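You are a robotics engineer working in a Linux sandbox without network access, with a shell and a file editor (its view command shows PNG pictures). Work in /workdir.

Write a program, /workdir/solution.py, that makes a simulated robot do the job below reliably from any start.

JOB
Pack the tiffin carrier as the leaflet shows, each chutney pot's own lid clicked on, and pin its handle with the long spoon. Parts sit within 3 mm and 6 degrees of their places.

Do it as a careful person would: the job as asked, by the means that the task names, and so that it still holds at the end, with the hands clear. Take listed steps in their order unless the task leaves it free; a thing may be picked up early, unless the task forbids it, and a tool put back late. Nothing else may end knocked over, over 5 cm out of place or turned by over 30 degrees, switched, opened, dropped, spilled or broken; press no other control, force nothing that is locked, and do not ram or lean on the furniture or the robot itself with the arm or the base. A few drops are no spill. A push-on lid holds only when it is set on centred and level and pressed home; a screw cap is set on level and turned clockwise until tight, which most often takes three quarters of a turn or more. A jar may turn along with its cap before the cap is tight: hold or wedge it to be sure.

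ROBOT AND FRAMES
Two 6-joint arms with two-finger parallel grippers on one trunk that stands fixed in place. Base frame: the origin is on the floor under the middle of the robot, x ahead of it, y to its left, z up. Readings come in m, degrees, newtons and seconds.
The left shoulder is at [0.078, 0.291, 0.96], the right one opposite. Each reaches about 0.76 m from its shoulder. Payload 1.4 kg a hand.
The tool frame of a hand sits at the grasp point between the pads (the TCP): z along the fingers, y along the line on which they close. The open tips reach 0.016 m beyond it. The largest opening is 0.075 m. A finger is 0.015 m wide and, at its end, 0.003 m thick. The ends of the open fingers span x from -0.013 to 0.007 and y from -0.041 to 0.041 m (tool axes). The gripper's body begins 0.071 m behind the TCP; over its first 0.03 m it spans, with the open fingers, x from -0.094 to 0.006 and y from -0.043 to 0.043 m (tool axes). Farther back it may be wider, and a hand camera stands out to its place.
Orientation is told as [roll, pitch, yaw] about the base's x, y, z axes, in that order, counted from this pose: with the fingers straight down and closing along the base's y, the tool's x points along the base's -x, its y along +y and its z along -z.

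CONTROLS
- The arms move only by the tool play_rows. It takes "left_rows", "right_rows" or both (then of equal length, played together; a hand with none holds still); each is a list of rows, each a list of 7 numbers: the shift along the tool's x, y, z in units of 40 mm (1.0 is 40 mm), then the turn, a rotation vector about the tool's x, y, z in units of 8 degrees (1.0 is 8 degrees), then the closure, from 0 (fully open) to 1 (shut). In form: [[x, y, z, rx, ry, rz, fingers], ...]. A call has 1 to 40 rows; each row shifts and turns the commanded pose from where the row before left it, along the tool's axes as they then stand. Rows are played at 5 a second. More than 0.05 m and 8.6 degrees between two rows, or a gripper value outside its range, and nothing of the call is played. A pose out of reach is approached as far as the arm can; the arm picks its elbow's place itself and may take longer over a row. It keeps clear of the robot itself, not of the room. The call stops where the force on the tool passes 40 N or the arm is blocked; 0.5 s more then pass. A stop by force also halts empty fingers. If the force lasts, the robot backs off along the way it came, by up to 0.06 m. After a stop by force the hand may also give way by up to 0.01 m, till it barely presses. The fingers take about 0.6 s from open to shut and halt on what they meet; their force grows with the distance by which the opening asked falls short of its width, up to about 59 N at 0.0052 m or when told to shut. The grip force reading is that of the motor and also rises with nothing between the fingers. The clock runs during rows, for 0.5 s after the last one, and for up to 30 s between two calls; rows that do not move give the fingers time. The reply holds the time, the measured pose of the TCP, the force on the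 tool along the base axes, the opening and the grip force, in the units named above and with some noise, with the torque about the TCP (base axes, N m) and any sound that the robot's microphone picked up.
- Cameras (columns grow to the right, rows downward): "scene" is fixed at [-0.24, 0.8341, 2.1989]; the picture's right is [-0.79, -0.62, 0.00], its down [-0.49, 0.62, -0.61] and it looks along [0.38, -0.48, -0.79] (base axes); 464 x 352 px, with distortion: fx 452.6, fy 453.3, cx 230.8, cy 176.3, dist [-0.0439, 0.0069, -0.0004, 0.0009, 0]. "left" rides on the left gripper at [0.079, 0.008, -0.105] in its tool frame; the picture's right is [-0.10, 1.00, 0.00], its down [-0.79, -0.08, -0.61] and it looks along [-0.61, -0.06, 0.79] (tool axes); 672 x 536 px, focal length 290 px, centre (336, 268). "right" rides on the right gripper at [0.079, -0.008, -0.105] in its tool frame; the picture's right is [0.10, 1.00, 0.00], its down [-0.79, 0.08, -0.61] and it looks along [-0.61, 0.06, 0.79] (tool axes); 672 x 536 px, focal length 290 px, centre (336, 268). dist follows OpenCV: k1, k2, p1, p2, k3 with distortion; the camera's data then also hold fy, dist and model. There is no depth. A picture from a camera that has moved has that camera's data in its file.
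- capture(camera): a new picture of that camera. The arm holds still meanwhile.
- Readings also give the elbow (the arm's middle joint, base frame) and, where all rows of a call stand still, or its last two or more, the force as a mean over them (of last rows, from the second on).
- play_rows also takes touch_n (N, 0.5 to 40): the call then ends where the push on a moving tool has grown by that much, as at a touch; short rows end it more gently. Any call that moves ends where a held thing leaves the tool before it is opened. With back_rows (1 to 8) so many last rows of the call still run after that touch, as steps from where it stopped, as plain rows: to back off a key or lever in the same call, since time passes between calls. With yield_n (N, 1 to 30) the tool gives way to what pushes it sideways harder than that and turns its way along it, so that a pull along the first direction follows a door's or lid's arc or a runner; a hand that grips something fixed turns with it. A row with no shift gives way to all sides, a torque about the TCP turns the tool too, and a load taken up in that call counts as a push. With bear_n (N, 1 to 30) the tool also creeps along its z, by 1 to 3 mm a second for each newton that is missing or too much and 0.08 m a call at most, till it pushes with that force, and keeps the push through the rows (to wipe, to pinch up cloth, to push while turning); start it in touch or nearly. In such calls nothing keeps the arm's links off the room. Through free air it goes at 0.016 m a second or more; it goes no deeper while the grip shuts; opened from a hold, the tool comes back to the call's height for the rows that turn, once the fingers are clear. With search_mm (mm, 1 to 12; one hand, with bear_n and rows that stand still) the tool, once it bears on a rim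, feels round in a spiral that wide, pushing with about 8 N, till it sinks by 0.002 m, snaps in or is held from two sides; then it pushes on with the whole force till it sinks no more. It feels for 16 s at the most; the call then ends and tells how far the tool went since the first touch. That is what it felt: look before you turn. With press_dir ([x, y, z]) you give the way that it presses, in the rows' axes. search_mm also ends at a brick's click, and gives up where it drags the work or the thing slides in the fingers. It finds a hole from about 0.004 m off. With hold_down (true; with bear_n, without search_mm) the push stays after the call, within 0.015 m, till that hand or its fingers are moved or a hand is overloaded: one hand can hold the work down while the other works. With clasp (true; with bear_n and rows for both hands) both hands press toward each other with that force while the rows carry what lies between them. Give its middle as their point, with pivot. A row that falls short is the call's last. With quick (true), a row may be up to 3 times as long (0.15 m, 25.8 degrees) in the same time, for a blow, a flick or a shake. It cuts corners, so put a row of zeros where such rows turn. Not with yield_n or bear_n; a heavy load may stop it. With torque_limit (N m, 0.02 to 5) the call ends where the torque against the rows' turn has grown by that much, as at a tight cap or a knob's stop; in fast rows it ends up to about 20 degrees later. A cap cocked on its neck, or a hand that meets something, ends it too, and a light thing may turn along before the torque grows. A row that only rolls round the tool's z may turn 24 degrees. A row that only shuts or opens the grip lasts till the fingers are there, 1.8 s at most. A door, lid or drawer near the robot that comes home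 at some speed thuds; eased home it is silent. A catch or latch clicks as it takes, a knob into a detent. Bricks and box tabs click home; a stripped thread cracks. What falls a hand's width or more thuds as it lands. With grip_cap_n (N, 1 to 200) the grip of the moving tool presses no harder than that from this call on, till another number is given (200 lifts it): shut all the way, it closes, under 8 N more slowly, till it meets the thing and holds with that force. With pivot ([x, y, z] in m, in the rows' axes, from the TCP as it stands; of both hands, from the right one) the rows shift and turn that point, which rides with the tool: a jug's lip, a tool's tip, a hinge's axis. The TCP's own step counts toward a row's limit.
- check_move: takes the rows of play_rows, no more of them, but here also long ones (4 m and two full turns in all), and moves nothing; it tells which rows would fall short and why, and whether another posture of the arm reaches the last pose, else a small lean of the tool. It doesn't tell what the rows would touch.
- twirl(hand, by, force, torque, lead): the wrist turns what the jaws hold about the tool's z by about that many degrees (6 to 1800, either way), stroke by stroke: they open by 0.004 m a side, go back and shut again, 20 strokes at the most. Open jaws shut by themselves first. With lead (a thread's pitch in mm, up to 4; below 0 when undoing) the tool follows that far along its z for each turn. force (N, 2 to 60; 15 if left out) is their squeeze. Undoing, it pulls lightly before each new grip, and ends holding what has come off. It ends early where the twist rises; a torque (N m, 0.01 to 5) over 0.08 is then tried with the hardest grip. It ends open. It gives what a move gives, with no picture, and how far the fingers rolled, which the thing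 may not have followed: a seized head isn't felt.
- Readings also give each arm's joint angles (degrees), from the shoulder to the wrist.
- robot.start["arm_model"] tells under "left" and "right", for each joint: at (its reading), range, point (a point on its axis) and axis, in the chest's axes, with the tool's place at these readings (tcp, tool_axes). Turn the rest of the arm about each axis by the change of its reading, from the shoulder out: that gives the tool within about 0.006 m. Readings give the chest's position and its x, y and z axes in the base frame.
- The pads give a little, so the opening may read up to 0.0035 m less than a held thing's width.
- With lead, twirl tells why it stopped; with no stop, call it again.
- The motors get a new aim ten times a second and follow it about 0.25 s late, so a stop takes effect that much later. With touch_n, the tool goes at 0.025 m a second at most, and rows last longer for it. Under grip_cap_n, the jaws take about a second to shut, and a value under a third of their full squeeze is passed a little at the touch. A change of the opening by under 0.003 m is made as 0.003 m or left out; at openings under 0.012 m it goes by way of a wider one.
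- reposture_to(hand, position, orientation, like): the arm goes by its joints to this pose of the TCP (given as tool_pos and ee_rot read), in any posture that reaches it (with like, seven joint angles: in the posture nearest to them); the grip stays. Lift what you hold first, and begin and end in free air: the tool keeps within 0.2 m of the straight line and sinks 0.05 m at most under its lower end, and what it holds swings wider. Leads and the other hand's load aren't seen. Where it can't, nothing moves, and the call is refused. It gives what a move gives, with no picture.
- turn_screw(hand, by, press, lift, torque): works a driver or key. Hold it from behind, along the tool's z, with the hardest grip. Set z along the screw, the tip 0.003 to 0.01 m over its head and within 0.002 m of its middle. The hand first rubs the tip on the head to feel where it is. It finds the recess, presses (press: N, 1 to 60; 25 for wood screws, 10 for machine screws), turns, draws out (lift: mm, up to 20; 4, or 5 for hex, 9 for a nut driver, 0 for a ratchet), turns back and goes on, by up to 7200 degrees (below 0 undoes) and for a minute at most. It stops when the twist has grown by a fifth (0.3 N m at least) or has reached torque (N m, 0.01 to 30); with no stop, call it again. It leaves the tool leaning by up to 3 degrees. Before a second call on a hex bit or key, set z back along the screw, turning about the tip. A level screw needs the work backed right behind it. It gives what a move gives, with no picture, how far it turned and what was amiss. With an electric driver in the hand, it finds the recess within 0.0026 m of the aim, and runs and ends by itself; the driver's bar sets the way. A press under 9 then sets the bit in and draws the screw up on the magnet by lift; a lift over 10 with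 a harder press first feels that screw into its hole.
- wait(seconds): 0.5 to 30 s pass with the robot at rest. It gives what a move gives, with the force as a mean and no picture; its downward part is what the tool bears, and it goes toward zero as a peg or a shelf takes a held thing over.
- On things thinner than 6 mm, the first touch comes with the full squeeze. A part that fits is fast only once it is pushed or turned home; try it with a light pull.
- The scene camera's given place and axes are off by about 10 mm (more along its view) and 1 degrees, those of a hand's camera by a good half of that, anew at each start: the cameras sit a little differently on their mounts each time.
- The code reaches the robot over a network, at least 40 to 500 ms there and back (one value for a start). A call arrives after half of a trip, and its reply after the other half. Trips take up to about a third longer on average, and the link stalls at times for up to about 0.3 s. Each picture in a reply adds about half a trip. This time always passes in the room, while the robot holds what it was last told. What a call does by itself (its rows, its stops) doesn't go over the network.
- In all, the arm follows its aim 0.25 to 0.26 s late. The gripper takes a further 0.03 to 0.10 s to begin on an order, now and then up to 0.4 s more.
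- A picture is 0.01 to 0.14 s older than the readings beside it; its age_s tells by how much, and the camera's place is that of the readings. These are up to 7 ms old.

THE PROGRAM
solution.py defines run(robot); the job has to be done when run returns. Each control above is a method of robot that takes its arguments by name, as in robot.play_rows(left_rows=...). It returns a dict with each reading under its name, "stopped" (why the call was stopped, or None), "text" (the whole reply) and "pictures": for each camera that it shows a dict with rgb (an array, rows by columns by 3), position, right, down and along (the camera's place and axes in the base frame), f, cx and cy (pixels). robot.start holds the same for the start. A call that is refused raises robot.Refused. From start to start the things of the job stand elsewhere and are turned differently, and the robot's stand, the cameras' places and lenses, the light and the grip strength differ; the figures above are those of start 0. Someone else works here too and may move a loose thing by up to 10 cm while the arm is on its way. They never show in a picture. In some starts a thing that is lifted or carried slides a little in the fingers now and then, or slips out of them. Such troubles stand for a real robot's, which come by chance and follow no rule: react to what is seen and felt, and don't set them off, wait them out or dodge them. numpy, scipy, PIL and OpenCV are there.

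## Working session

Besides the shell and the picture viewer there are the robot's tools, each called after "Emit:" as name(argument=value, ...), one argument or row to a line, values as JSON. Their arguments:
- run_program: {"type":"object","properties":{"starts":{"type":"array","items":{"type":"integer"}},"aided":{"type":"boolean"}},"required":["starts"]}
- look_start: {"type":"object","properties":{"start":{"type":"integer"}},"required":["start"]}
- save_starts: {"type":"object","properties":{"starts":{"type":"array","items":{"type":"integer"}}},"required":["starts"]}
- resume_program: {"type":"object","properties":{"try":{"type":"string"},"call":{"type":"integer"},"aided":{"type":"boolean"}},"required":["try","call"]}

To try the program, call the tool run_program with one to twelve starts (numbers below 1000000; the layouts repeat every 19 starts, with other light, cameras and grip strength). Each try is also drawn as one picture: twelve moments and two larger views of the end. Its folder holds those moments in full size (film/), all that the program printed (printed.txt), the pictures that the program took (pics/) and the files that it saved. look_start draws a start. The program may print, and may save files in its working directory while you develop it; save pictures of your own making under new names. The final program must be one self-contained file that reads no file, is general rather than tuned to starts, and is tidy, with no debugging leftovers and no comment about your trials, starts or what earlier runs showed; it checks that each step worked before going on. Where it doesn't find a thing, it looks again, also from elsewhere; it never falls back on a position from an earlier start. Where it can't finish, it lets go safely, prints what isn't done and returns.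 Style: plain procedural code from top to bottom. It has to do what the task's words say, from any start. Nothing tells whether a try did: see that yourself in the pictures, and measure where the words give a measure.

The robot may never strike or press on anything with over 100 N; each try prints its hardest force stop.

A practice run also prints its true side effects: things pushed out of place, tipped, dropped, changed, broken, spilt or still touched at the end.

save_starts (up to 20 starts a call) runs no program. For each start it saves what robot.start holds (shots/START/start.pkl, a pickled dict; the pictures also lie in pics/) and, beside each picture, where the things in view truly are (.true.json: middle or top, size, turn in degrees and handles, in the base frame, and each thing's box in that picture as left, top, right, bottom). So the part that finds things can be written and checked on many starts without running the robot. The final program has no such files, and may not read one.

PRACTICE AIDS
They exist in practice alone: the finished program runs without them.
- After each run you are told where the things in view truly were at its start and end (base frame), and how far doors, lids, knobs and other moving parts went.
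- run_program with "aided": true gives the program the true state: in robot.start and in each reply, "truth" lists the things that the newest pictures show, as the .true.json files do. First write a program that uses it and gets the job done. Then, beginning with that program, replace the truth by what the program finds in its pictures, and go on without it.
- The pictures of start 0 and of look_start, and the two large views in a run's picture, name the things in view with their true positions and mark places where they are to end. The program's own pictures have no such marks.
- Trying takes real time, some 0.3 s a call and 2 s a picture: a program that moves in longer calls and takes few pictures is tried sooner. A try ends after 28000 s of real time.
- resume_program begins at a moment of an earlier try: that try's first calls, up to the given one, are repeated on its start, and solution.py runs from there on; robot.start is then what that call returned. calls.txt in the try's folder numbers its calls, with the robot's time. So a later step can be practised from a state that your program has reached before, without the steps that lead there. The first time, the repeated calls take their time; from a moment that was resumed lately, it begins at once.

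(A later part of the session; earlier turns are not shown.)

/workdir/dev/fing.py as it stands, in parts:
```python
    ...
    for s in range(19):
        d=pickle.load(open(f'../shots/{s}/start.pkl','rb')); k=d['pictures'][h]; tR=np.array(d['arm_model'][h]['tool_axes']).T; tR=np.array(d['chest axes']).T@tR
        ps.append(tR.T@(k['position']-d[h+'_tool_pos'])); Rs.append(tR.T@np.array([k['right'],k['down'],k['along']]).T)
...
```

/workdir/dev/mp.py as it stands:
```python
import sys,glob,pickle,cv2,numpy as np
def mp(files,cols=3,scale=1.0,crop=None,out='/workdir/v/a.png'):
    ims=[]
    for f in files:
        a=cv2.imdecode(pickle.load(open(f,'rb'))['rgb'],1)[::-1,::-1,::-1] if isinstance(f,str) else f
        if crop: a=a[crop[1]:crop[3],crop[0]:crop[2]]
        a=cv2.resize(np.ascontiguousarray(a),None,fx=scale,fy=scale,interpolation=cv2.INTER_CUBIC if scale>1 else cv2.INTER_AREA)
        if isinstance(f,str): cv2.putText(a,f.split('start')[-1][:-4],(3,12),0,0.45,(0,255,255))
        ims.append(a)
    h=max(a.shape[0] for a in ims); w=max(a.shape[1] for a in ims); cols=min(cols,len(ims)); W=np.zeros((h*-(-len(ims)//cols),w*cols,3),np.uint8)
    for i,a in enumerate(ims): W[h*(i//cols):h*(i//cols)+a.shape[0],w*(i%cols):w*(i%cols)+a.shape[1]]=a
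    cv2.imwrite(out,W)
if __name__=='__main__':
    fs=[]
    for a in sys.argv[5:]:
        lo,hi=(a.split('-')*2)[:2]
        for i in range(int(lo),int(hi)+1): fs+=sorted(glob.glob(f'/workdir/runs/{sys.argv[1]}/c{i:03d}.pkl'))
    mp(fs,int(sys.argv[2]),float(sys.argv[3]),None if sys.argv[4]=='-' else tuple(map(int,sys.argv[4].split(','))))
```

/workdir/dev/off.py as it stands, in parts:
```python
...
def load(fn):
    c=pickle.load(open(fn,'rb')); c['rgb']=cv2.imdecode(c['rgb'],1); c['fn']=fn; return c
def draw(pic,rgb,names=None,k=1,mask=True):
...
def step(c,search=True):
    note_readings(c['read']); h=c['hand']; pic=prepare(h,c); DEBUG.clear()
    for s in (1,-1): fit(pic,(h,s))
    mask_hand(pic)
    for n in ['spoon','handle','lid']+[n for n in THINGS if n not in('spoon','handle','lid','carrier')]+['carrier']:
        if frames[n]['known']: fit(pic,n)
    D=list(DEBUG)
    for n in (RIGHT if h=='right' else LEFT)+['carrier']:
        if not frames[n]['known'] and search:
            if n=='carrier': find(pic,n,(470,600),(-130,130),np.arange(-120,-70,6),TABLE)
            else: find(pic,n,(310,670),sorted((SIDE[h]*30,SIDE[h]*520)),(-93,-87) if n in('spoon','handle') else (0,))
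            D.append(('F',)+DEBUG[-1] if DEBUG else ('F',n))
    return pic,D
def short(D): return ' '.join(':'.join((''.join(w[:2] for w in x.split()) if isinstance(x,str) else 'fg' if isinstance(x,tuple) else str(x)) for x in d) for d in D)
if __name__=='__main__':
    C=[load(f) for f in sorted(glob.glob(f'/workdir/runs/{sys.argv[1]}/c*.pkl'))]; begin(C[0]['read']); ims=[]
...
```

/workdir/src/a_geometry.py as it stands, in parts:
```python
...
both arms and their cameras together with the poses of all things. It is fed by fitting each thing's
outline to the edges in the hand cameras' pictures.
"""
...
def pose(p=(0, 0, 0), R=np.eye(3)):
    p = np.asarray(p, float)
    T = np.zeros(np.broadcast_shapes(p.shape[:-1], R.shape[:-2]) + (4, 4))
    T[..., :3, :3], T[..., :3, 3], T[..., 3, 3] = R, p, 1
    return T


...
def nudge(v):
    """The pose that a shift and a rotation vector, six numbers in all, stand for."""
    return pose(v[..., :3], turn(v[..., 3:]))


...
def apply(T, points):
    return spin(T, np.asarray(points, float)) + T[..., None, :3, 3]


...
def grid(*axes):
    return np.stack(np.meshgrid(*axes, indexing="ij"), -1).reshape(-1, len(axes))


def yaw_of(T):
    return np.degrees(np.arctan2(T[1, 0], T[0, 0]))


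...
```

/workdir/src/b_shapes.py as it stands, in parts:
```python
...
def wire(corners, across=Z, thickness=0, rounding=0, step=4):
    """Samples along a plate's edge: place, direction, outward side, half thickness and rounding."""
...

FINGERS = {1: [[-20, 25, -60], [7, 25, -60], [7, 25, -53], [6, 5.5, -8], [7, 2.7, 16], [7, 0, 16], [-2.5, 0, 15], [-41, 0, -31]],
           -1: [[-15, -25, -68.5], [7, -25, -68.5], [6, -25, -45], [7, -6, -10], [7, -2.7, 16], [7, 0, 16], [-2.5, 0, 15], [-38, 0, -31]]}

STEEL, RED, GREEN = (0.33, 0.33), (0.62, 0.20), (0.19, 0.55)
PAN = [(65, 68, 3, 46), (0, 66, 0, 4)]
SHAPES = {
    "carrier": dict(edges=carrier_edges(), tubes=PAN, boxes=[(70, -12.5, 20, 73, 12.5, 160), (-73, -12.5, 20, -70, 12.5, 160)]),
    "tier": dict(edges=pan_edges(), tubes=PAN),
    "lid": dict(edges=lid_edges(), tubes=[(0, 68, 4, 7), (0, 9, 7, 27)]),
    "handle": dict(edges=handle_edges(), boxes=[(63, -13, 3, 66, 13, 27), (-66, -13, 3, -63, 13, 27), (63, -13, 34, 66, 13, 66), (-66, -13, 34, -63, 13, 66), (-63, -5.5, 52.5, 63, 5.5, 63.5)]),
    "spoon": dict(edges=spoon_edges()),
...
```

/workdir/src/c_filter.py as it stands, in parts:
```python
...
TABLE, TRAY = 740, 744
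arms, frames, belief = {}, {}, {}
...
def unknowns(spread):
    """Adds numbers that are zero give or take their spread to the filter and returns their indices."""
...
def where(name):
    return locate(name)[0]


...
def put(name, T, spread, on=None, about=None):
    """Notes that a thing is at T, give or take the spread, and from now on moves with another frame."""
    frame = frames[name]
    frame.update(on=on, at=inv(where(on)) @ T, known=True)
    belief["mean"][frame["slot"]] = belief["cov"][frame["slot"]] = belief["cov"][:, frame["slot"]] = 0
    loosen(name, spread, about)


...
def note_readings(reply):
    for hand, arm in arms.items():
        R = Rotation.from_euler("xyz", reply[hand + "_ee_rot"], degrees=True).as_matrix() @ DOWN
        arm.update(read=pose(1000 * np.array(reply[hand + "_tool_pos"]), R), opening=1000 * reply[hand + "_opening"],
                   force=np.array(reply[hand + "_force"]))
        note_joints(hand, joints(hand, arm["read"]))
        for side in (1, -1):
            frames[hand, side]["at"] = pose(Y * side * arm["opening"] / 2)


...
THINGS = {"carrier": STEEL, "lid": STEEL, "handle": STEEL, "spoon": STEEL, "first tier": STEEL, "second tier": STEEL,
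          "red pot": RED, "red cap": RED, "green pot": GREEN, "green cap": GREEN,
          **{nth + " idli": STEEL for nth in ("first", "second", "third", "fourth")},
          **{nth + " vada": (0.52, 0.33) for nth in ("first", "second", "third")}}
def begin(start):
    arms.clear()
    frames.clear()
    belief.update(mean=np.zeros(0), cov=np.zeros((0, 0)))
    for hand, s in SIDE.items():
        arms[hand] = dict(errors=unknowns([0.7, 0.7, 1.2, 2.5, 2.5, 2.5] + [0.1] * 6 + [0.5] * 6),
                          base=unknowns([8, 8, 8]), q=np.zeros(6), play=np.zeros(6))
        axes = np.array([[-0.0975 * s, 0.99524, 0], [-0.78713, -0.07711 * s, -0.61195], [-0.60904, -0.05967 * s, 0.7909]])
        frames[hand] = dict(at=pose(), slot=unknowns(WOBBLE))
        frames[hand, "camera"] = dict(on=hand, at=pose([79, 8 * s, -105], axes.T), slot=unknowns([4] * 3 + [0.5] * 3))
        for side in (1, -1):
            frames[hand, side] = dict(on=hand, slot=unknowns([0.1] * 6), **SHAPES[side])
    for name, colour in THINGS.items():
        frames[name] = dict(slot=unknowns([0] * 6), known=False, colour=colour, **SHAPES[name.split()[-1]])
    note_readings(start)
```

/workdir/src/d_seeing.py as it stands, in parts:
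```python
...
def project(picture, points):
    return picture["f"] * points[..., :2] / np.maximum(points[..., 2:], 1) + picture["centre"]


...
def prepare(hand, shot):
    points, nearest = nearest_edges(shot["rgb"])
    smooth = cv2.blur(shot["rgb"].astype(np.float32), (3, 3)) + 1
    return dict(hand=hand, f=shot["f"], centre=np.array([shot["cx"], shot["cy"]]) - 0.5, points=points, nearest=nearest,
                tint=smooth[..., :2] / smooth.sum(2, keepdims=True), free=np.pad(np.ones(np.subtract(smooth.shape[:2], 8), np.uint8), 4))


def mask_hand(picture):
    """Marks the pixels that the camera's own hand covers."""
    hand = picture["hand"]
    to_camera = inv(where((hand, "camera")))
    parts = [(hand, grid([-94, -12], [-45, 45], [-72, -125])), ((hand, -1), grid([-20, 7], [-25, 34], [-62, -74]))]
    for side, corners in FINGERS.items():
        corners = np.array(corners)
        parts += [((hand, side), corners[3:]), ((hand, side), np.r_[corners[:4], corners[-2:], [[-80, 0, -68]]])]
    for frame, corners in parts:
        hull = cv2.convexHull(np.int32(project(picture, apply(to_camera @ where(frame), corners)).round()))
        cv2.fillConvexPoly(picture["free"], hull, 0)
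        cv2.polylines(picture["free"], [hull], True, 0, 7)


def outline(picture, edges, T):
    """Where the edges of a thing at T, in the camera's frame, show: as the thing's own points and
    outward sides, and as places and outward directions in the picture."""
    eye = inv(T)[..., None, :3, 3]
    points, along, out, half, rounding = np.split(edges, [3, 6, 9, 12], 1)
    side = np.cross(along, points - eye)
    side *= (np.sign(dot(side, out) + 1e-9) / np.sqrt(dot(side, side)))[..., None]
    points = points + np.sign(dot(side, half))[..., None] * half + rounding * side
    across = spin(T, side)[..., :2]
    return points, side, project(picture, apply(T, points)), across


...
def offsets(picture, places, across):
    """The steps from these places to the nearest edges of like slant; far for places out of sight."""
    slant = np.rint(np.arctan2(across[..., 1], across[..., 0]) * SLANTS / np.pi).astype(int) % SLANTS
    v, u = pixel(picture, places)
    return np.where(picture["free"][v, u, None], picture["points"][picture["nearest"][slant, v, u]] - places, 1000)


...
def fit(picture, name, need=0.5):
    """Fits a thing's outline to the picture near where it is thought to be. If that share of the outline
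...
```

View /workdir/v/a.png

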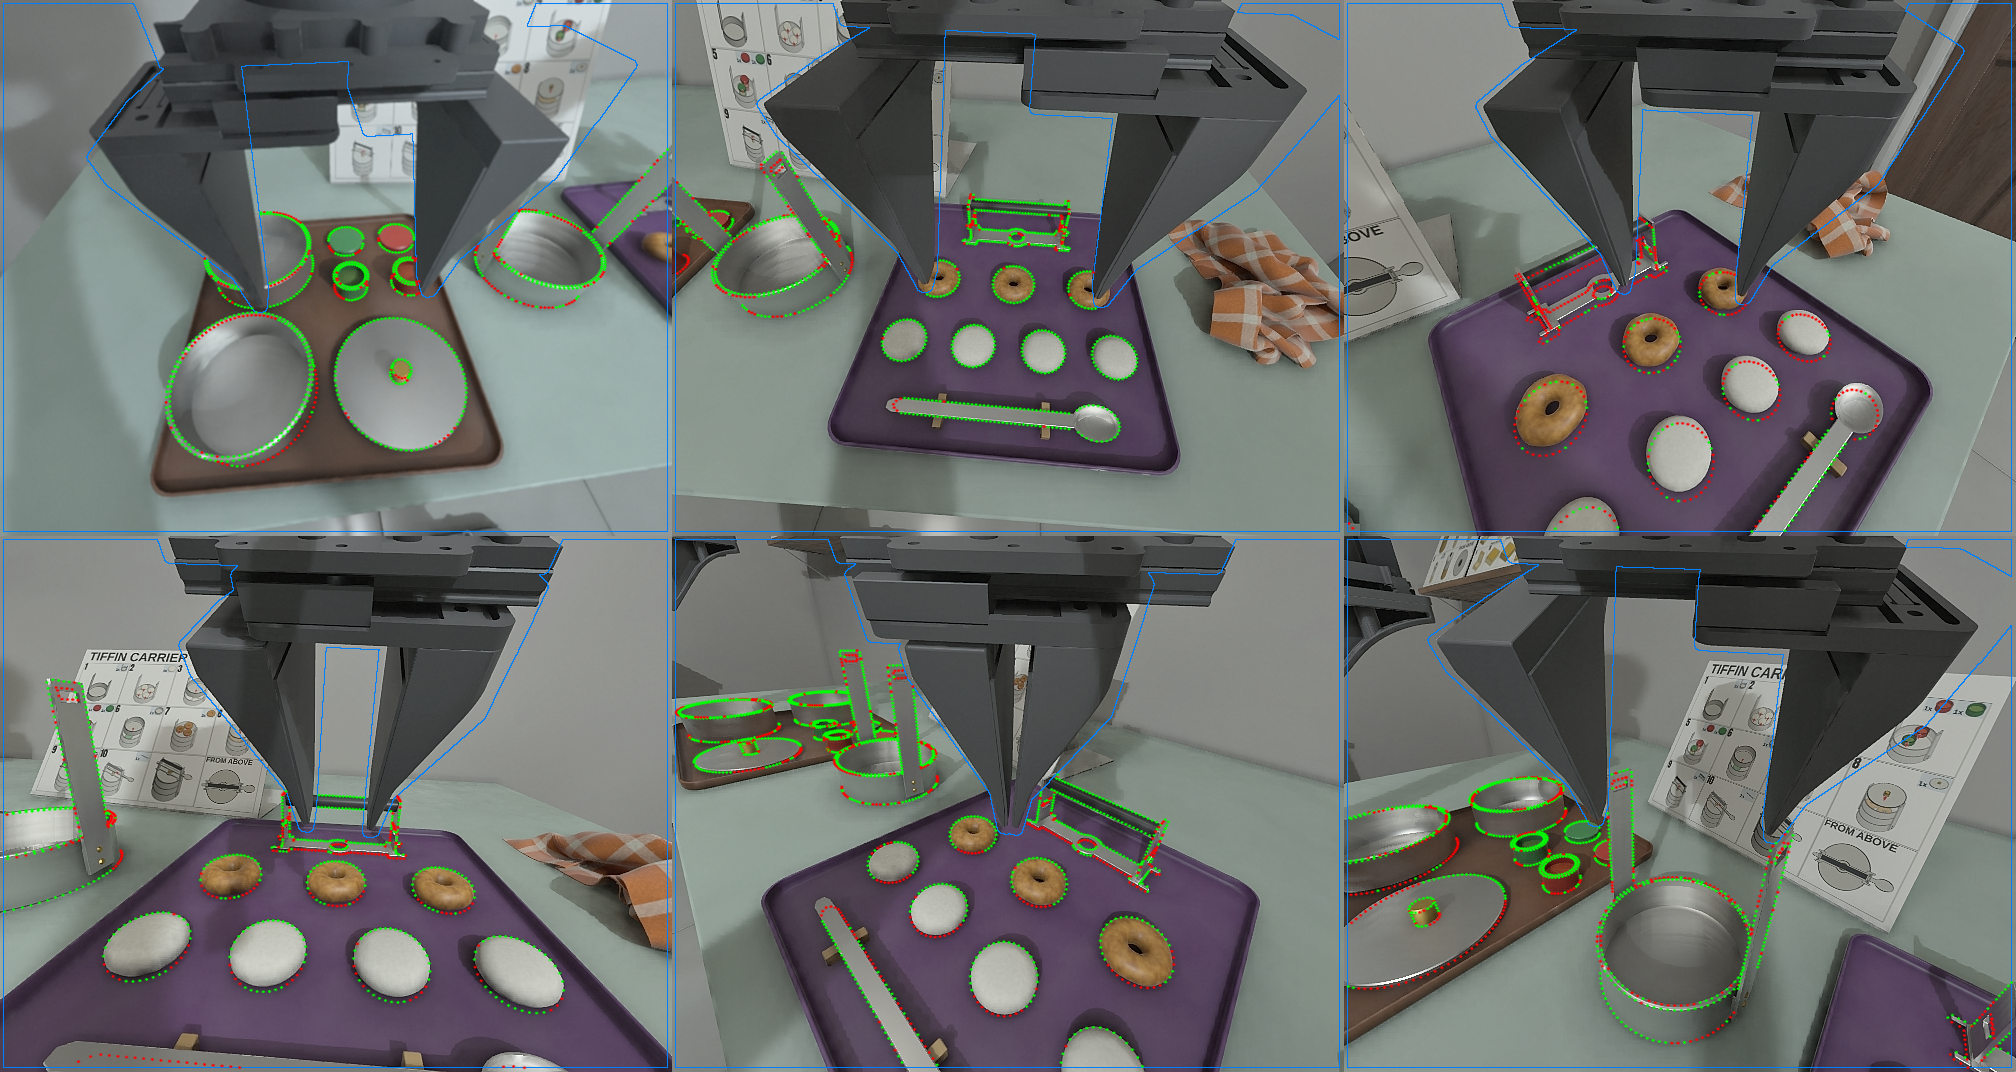

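```bash
cd /workdir/dev; cat > fing2.py <<'EOF'
from off import *
from scipy.optimize import least_squares
c1,c2=load('../runs/010_start2/c012.pkl'),load('../runs/010_start2/c004.pkl'); begin(c1['read']); NOM={h:frames[h,'camera']['at'] for h in SIDE}
pic=dict(f=c1['f'],centre=np.array([335.5,267.5]))
def U(L,o=0): return np.array([671,535])-((np.array(L,float)-[0,o]+.5)/3.3-.5+[90,70])
B=[U([(140,0),(8,118),(75,218),(440,578),(535,705),(550,703),(570,650),(560,90)]),U([(425,792),(316,920),(352,1015),(648,1385),(705,1510),(722,1512),(735,1455),(744,890)],792)]
A=[U([(1715,0),(1795,70),(1600,330),(1222,630),(1112,755),(1096,748),(1089,690),(1173,143)]),U([(1376,780),(1405,840),(1285,1095),(1000,1405),(932,1528),(917,1525),(917,1465),(980,925)],792)]
W=[c['read']['right_opening']*1000 for c in (c1,c2)]
V0=np.array([[[-15,25,-60],[7,25,-60],[7,25,-50],[7,5.5,-8],[7,2.7,16],[7,0,16],[-2.5,0,15],[-40,0,-31]]]*2,float)
SD=np.array([[20,2,10],[3,2,10],[3,2,10],[1,2,5],[.3,.5,.3],[.3,.1,.3],[3,.1,1],[20,.1,20]])
def res(x):
    V=x[6:].reshape(2,8,3); T=inv(NOM['right']@nudge(x[:6])); r=[x[:6]/[4,4,4,.5,.5,.5],((V-V0)/SD).ravel()]
    for k,(O,s) in enumerate(((B,1),(A,-1))):
        for o,w in zip(O,W): r.append((project(pic,apply(T,(V[k]+[0,w/2,0])*[1,s,1]))-o).ravel())
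    return np.concatenate(r)
x=least_squares(res,np.r_[np.zeros(6),V0.ravel()]).x; print(x[:6],res(x).std()); V=x[6:].reshape(2,8,3); print(V.round(1).tolist())
# all cameras
groups=[]
for d in sorted(glob.glob('../runs/010_*')):
    C=[load(f) for f in sorted(glob.glob(d+'/c*.pkl'))]
    for h in SIDE:
        H=[c for c in C if c['hand']==h]; groups.append([c for c in H if c['read'][h+'_opening']<0.07]+H[-5:-3]+H[-1:])
for s in range(19):
    d=pickle.load(open(f'../shots/{s}/start.pkl','rb'))
    if s not in (0,2,7,9,13,15):
        for h in SIDE: groups.append([dict(d['pictures'][h],hand=h,read=d)])
N=[6,6,20,10,1,4,24]; Wt=np.zeros((sum(N),8)); seg=np.repeat(np.arange(7),N); fr=np.concatenate([(np.arange(n)+1)/(n+1) for n in N]); Wt[np.arange(sum(N)),seg]=1-fr; Wt[np.arange(sum(N)),seg+1]=fr
def pts(V,m,c):
    h=c['hand']; T=inv(NOM[h]@nudge(m)); w=c['read'][h+'_opening']*1000; us=[];ns=[]
    for k,s in enumerate((-SIDE[h],SIDE[h])):
        P=(V[k]+[0,w/2,0])*[1,s,1]; us.append(project(pic,apply(T,Wt@P))); t=np.diff(project(pic,apply(T,P)),axis=0)[seg]; ns.append(t[:,::-1]*[1,-1]/norm(t,axis=1)[:,None])
    return np.concatenate(us),np.concatenate(ns)
M=[]
for it in range(3):
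    obs=[]
    for gi,g in enumerate(groups):
        h=g[0]['hand']; begin(g[0]['read']); ps=[prepare(h,c) for c in g]
        if it<2:
            for c,p in list(zip(g,ps))[::-1]:
                note_readings(c['read']); w=arms[h]['opening']; frames[h,1]['at']=pose()
                frames[h,1]['edges']=np.concatenate([wire((V[k]+[0,w/2,0])*[1,s,1],0*Z,step=2.5) for k,s in enumerate((-SIDE[h],SIDE[h]))]); fit(p,(h,1),0.3)
            M[gi:gi+1]=[belief['mean'][frames[h,'camera']['slot']].copy()]
        for c,p in zip(g,ps):
            u,n=pts(V,M[gi],c); st=offsets(p,u,n); ok=norm(st,axis=1)<(5,3,2)[it]
            if c['read'][h+'_opening']<0.02: ok&=np.tile(seg<4,2)
            obs.append((gi,c,u+st,n,ok*(ok.mean()>0.4)))
    def res(x):
        V=x[:48].reshape(2,8,3); M=x[48:].reshape(-1,6)
        return np.concatenate([((V-V0)/SD).ravel(),(M/[4,4,4,.5,.5,.5]).ravel()]+[dot(pts(V,M[gi],c)[0]-e,n)*ok*0.7 for gi,c,e,n,ok in obs])
    sp=np.zeros((48+6*len(M)+len(obs)*2*sum(N),48+6*len(M)),bool); sp[:sp.shape[1]]=np.eye(sp.shape[1]); sp[sp.shape[1]:,:48]=1
    for i,o in enumerate(obs): sp[sp.shape[1]+i*2*sum(N):sp.shape[1]+(i+1)*2*sum(N),48+6*o[0]:54+6*o[0]]=1
    from scipy.optimize._numdiff import approx_derivative
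    x=np.r_[V.ravel(),np.ravel(M)]
    for _ in range(4):
        r=res(x); J=approx_derivative(res,x,method='2-point',sparsity=sp).toarray(); w=1/(1+(r/0.5)**2); w[:len(x)]=1; x=x-np.linalg.solve(J.T*w@J,J.T@(w*r))
    V=x[:48].reshape(2,8,3); M=list(x[48:].reshape(-1,6)); print(it,res(x)[len(x):].std()/0.7,np.mean([o[4].mean() for o in obs]),V.round(1).tolist())
print(np.mean(M,0),np.std(M,0)); print(np.array(M)[:12]); print(np.array([o[4].mean() for o in obs]))
EOF
python3 fing2.py
```

```text
[ 2.01 -6.1   8.68  0.19  0.02 -0.14] 0.7613144888817681
[[[-8.6, 22.2, -64.1], [7.8, 25.6, -61.3], [6.2, 26.7, -52.7], [7.6, 7.4, -10.3], [7.0, 2.7, 16.0], [7.0, 0.0, 15.9], [-2.3, -0.0, 15.4], [-42.9, 0.0, -43.8]], [[-9.2, 27.1, -67.7], [5.0, 25.1, -68.5], [5.8, 24.3, -50.0], [7.2, 7.5, -11.2], [7.0, 2.5, 16.1], [6.9, 0.0, 15.9], [-2.8, -0.0, 15.3], [-42.9, 0.1, -41.1]]]
0 0.6254272163051123 0.9168874633942269 [[[-7.5, 25.1, -60.5], [7.4, 24.7, -61.0], [7.0, 24.9, -53.0], [6.9, 7.5, -11.0], [6.9, 2.8, 16.0], [6.9, 0.1, 15.8], [-5.8, 0.1, 15.4], [-84.6, 0.2, -94.2]], [[-27.7, 29.5, -65.3], [4.4, 25.4, -67.6], [6.6, 23.9, -49.0], [7.0, 7.6, -11.0], [6.8, 2.8, 16.1], [7.1, 0.0, 16.0], [-6.8, 0.0, 15.8], [8.3, 0.3, 36.9]]]
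1 0.5276552748481107 0.780225909914935 [[[-21.8, 24.8, -61.1], [7.2, 25.0, -61.1], [7.2, 24.9, -53.3], [7.2, 7.4, -11.4], [6.9, 2.7, 16.0], [6.9, 0.0, 16.0], [-6.4, 0.1, 16.0], [-27.6, 0.1, -16.3]], [[-16.4, 25.4, -68.1], [4.2, 25.4, -68.1], [6.6, 23.9, -49.2], [7.0, 7.6, -11.2], [6.8, 2.9, 16.1], [7.1, 0.1, 16.0], [-2.8, 0.1, 15.5], [-54.9, 0.0, -46.7]]]
2 0.33974742124808155 0.8423511365221031 [[[-16.1, 24.2, -61.7], [7.0, 25.0, -61.2], [7.0, 25.0, -53.2], [7.0, 7.5, -11.1], [6.8, 2.8, 16.0], [6.9, 0.0, 15.9], [-5.5, 0.1, 15.5], [-50.0, 0.2, -46.5]], [[-17.3, 25.4, -68.1], [4.3, 25.5, -68.1], [6.7, 23.8, -49.2], [7.2, 7.5, -11.2], [6.8, 2.8, 16.1], [7.1, 0.1, 16.0], [-6.5, 0.1, 16.1], [-35.8, 0.1, -33.3]]]
[-0.07 -1.19 -1.19  0.04 -0.01  0.04] [3.19 3.28 7.18 0.26 0.21 0.25]
[[ -4.65   3.76  -3.37   0.07  -0.31  -0.15]
 [  0.51   1.34   8.7   -0.34  -0.47   0.28]
 [ -5.75  -4.29  -3.68   0.02  -0.35   0.11]
 [  5.93   1.39   3.61   0.18  -0.18   0.08]
 [ -7.2    0.62  -5.01  -0.28   0.16  -0.2 ]
 [ -0.77  -4.59   4.36   0.25   0.44  -0.07]
 [  1.97  -0.23   1.26   0.62   0.15  -0.19]
 [  1.41  -5.35   9.63   0.39   0.1   -0.  ]
 [ -0.4   -2.42   2.96  -0.08  -0.04  -0.09]
 [ -1.3    5.46  -7.98  -0.04   0.09  -0.11]
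 [  3.34  -6.6  -13.63  -0.03  -0.01  -0.1 ]
 [  4.52  -2.14  -5.28  -0.07   0.32   0.31]]
[0.93 0.87 0.51 0.94 0.94 0.94 0.65 0.67 0.   0.66 0.66 0.67 0.92 0.87 0.51 0.95 0.95 0.94 0.91 0.83 0.5  0.92 0.9  0.96 0.92 0.84 0.51 0.91 0.94 0.94 0.89 0.84 0.5  0.89 0.94 0.93 0.94 0.92 0.87
 0.51 0.93 0.93 0.94 0.89 0.82 0.53 0.94 0.94 0.95 0.9  0.87 0.52 0.92 0.94 0.94 0.94 0.89 0.87 0.51 0.94 0.94 0.94 0.89 0.88 0.51 0.91 0.93 0.93 0.94 0.84 0.82 0.49 0.92 0.92 0.93 0.89 0.92 0.93
 0.89 0.9  0.91 0.9  0.89 0.92 0.86 0.93 0.94 0.74 0.94 0.9  0.91 0.89 0.92 0.94 0.94 0.9  0.87 0.93 0.9  0.93 0.7 ]
```

```bash
cd /workdir/src; python3 - <<'EOF'
import re
def sub(f,a,b):
    s=open(f).read(); assert s.count(a)==1,(f,a,s.count(a)); open(f,'w').write(s.replace(a,b))
s=open('b_shapes.py').read()
i=s.index('FINGERS = '); j=s.index('STEEL, RED')
s=s[:i]+'''def fingers(hand, opening):
    """The corners of both fingers' outlines as the hand's camera sees them, in the tool frame."""
    tip = [[7, 7.5, -11.2], [6.8, 2.8, 16], [7, 0, 16], [-6.3, 0.1, 16], [-36, 0.1, -31]]
    plain = [[-16, 24.8, -61.2], [7, 25, -61.2], [7, 25, -53.2]]
    racked = [[-16, 25.4, -68.1], [4.3, 25.4, -68.1], [6.7, 23.8, -49.2]]
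    return [(np.array(root + tip) + Y * opening / 2) * [1, side * SIDE[hand], 1]
            for root, side in ((plain, -1), (racked, 1))]


'''+s[j:]
s=re.sub(r'    -?1: dict.*\n','',s); open('b_shapes.py','w').write(s)
sub('c_filter.py','''        for side in (1, -1):
            frames[hand, side]["at"] = pose(Y * side * arm["opening"] / 2)
''','')
sub('c_filter.py','''        for side in (1, -1):
            frames[hand, side] = dict(on=hand, slot=unknowns([0.1] * 6), **SHAPES[side])
''','')
sub('c_filter.py','[4] * 3 + [0.5] * 3','[4, 4, 8, 0.3, 0.3, 0.3]')
s=open('d_seeing.py').read()
i=s.index('def mask_hand'); j=s.index('def outline')
s=s[:i]+'''def mask_hand(picture):
    """Marks the pixels that the camera's own hand covers."""
    hand = picture["hand"]
    opening, to_camera = arms[hand]["opening"], inv(where((hand, "camera"))) @ where(hand)
    parts = [grid([-94, -12], [-45, 45], [-64, -125]),
             grid([-20, 7], SIDE[hand] * (opening / 2 + np.array([25, -34])), [-61, -74])]
    for corners in fingers(hand, opening):
        parts += [corners[3:], np.r_[corners[:4], corners[-2:], corners[-1:] - [44, 0, 37]]]
    for corners in parts:
        hull = cv2.convexHull(np.int32(project(picture, apply(to_camera, corners)).round()))
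        cv2.fillConvexPoly(picture["free"], hull, 0)
        cv2.polylines(picture["free"], [hull], True, 0, 7)


'''+s[j:]; open('d_seeing.py','w').write(s)
sub('../dev/off.py','''    for s in (1,-1): fit(pic,(h,s))
''','''    if arms[h]['opening']>20: frames[h]['edges']=np.concatenate([wire(k,0*Z,step=2.5) for k in fingers(h,arms[h]['opening'])]); fit(pic,h,0.6)
''')
s=open('../dev/off.py').read(); i=s.index("if __name__")
s=s[:i]+'''def twice(C,n=6,verbose=False,cb=None):
    begin(C[0]['read']); P0=belief['cov'].copy(); first=[c for h in ('right','left') for c in [c for c in C if c['hand']==h][:n]]
    for c in first: step(c)
    belief['cov']=P0.copy()
    for nm in THINGS:
        if frames[nm]['known']: T=where(nm); put(nm,nudge(np.r_[T[:2,3],TABLE if nm=='carrier' else TRAY,0,0,yaw_of(T)]),[6,6,.2,.2,.2,4])
    for c in first+[c for c in C if not any(c is d for d in first)]:
        pic,D=step(c)
        if verbose: print(c['fn'][-7:-4],c['hand'],short(D))
        if cb: cb(c,pic,D)
def loadrun(r): return [load(f) for f in sorted(glob.glob(f'/workdir/runs/{r}/c*.pkl'))]
if __name__=='__main__':
    C=loadrun(sys.argv[1]); ims={}
    twice(C,verbose=sys.argv[2]=='v',cb=lambda c,pic,D: ims.__setitem__(int(c['fn'][-7:-4]),draw(pic,c['rgb'])))
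    mp([ims[int(a)] for a in sys.argv[3:]],3)
    for h in SIDE: print(belief['mean'][arms[h]['errors']],belief['mean'][arms[h]['base']],belief['mean'][frames[h,'camera']['slot']])
'''
open('../dev/off.py','w').write(s)
open('../dev/ed.py','w').write('''def sub(f,a,b):
    f='/workdir/src/'+f if '/' not in f else f
    s=open(f).read(); assert s.count(a)==1,(f,a,s.count(a)); open(f,'w').write(s.replace(a,b))
def cut(f,a,b,new):
    f='/workdir/src/'+f if '/' not in f else f
    s=open(f).read(); i=s.index(a); j=s.index(b,i+1) if b else len(s); open(f,'w').write(s[:i]+new+s[j:])
''')
EOF
cd ../dev; python3 off.py 010_start2 v 3 7 13 17 20 26
```

```text
002 right ri:0.82:0.2:25 sp:0.72:1.2:41 ha:0.75:2.3:15 reca:0.86:0.7:8 fiid:0.75:0.6:9 seid:0.73:0.6:9 thid:0.76:0.7:8 foid:0.69:0.8:9 fiva:0.86:0.4:8 seva:0.77:0.6:8 thva:0.85:0.3:8 ca:0.74:1.1:13
003 right ri:0.86:0.5:1 sp:0.75:2.1:5 ha:0.7:3.1:3 fiid:0.47:0.8:2 seid:0.39:3.2:2 thid:0.8:4.1:2 foid:0.38:1.5:2 fiva:0.65:2.0:2 seva:0.69:1.7:2 thva:0.72:1.9:2
004 right ri:0.81:0.4:1 sp:0.88:1.7:9 ha:0.6:1.7:3 fiid:0.44:4.2:3 seid:0.42:3.6:3 thid:0.31:2.0:2 foid:0.43:2.7:3 fiva:0.41:1.9:2 seva:0.51:1.5:2 thva:0.54:1.9:2 ca:0.51:3.7:2
005 right sp:0.53:1.6:3 ha:0.66:3.3:2 li:0.82:1.8:6 fiti:0.71:0.8:5 seti:0.74:2.1:5 repo:0.79:0.6:5 reca:0.8:1.0:2 grpo:0.68:0.1:4 grca:0.56:0.2:4 fiid:0.56:1.8:2 seid:0.64:1.7:2 thid:0.59:0.4:1 foid:0.86:0.8:2 fiva:0.66:0.5:1 seva:0.72:0.4:2 thva:0.69:0.9:2 ca:0.68:2.5:1
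006 right ri:0.77:1.1:1 ha:0.36:2.8:3 li:0.77:1.6:6 fiti:0.6:2.6:4 seti:0.69:1.5:4 repo:0.83:1.2:2 reca:0.79:0.9:2 grpo:0.81:1.7:2 grca:0.0:1.9:3 ca:0.68:3.8:2
007 right ri:0.81:0.8:1 li:0.83:2.4:5 fiti:0.7:1.0:3 seti:0.73:0.7:3 repo:0.86:0.6:2 reca:0.88:0.8:2 grpo:0.79:0.2:2 ca:0.7:2.1:2
001 left le:0.85:0.4:23 ha:0.57:0.3:23 li:0.86:1.2:19 fiti:0.69:1.7:5 seti:0.7:1.4:4 repo:0.72:1.0:2 reca:0.88:1.2:2 grpo:0.79:1.0:2 grca:0.0:0.9:4 fiva:0.72:1.1:1 ca:0.56:4.5:1
017 left le:0.87:0.7:1 li:0.97:1.3:9 fiti:0.63:0.9:6 seti:0.64:1.5:5 repo:0.77:1.2:2 reca:0.86:1.0:2 grpo:0.82:0.4:2 grca:0.58:0.6:5
018 left le:0.76:0.8:1 li:0.75:0.9:11 fiti:0.66:2.1:8 seti:0.59:1.8:5 repo:0.77:0.4:2 reca:0.95:0.7:2 grpo:0.76:0.3:2 grca:0.0:0.7:2 ca:0.62:2.1:1
019 left sp:0.8:2.8:2 ha:0.49:2.6:1 li:0.72:3.2:6 fiti:0.67:2.6:6 seti:0.6:0.9:5 repo:0.7:1.4:2 grpo:0.79:0.5:2 grca:0.0:1.0:2 fiid:0.55:0.2:1 seid:0.46:1.1:1 thid:0.44:0.9:1 foid:0.24:0.2:1 fiva:0.43:2.1:1 seva:0.45:2.5:1 thva:0.48:0.9:1 ca:0.54:1.0:1
020 left le:0.82:0.9:1 sp:0.71:3.4:2 ha:0.7:1.9:1 reca:0.75:2.3:3 fiid:0.32:0.9:1 seid:0.42:0.6:1 thid:0.44:2.7:1 foid:0.62:0.9:1 fiva:0.46:1.9:1 seva:0.48:1.9:1 thva:0.7:1.8:1 ca:0.63:3.7:1
021 left le:0.77:0.6:1 sp:0.86:2.7:2 ha:0.54:3.0:1 fiid:0.4:0.8:1 seid:0.56:0.2:1 thid:0.32:0.2:1 foid:0.36:0.5:1 fiva:0.4:1.9:1 seva:0.38:2.0:1 thva:0.59:0.1:1 ca:0.57:3.9:2
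008 right ri:0.79:0.4:1 sp:0.58:2.2:4 ha:0.61:6.3:1 fiid:0.21:0.9:2 seid:0.25:0.7:2 thid:0.34:1.7:2 foid:0.22:0.8:2 seva:0.26:1.5:2 ca:0.43:3.3:1
009 right ri:0.8:0.3:1 sp:0.78:3.6:4 ha:0.72:0.9:1 fiid:0.25:1.5:2 seid:0.3:1.0:2 thid:0.29:0.2:2 foid:0.39:1.3:2 fiva:0.42:1.3:2 seva:0.58:0.9:2 thva:0.53:1.9:2 ca:0.26:2.3:1
010 right ri:0.78:0.2:1 sp:0.34:3.5:4 fiid:0.28:1.1:3 seid:0.34:2.2:3 thid:0.46:3.2:3 foid:0.61:4.6:3 fiva:0.75:3.2:2 seva:0.72:1.3:2 thva:0.55:0.9:2 ca:0.66:2.5:1
011 right ri:0.76:0.3:0 sp:0.73:0.9:3 ha:0.62:1.6:1 seti:0.67:1.5:2 repo:0.0:0.4:1 grpo:0.56:0.5:1 fiid:0.28:1.0:2 seid:0.35:1.4:2 thid:0.41:0.5:1 foid:0.25:2.0:2 fiva:0.56:0.5:1 seva:0.44:1.2:2 thva:0.47:1.2:2 ca:0.68:3.3:1
012 right ri:0.83:0.3:0 ha:0.58:3.1:3 seva:0.0:0.8:4
013 right ri:0.83:0.2:0 ha:0.69:2.6:3
014 right ri:0.82:0.2:0 ha:0.7:2.5:2 li:0.74:1.7:3 fiti:0.7:1.4:2 seti:0.67:1.0:2 reca:0.0:0.3:1 fiva:0.39:0.9:2 seva:0.45:1.7:2 ca:0.68:0.5:1
015 right ri:0.82:0.1:0 ha:0.69:3.7:2 seti:0.68:2.1:2 reca:0.0:0.5:1 fiva:0.61:2.5:2 seva:0.48:2.8:2 ca:0.71:1.0:1
016 right ri:0.83:0.2:0 ha:0.63:3.8:2 thva:0.65:0.3:2
022 left le:0.8:0.5:1 li:0.75:3.0:9 fiti:0.65:2.4:6 seti:0.59:0.8:5 repo:0.79:0.5:2 reca:0.88:0.5:2 grpo:0.78:0.5:2 ca:0.71:1.4:1
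023 left le:0.86:0.5:1 ha:0.65:3.4:2 li:0.7:5.5:9 fiti:0.68:0.7:6 seti:0.68:2.2:4 repo:0.56:1.1:2 grpo:0.6:1.1:2 grca:0.0:0.8:2 ca:0.7:1.4:1
024 left le:0.87:0.5:1 li:0.71:1.2:7 fiti:0.61:1.9:8 seti:0.61:1.2:4 repo:0.0:1.2:2 reca:0.0:1.3:2 grpo:0.0:0.5:2 ca:0.59:3.4:1
025 left le:0.79:0.2:0 li:0.61:1.8:7 fiti:0.68:2.8:8 seti:0.64:0.7:5 repo:0.71:1.1:2 reca:0.84:1.1:2 grpo:0.72:0.5:2 ca:0.65:1.6:0
026 left le:0.85:0.2:0 seti:0.64:2.0:7 repo:0.76:1.4:4 reca:0.86:0.5:3 grpo:0.75:1.9:3 grca:0.0:1.1:4 ca:0.8:1.0:1
027 left le:0.88:0.5:0 seti:0.65:2.6:8 repo:0.77:0.5:5 reca:0.88:1.1:3 grpo:0.8:0.9:4
[-0.06 -0.8   0.04 -1.78  1.8  -1.01 -0.09 -0.08 -0.02 -0.02  0.01  0.01  0.   -0.36 -0.3  -0.61 -0.47 -0.  ] [-16.26  -6.42   0.94] [ 2.3  -0.23  1.35  0.57  0.01 -0.09]
[ 0.96 -1.19  1.46 -3.51  1.27  2.43 -0.08  0.03  0.08  0.01  0.09 -0.02  0.   -0.35 -0.07 -1.2   0.17 -0.  ] [-11.32  -6.72   2.21] [ 1.52 -5.42  9.7   0.36  0.04 -0.  ]
```

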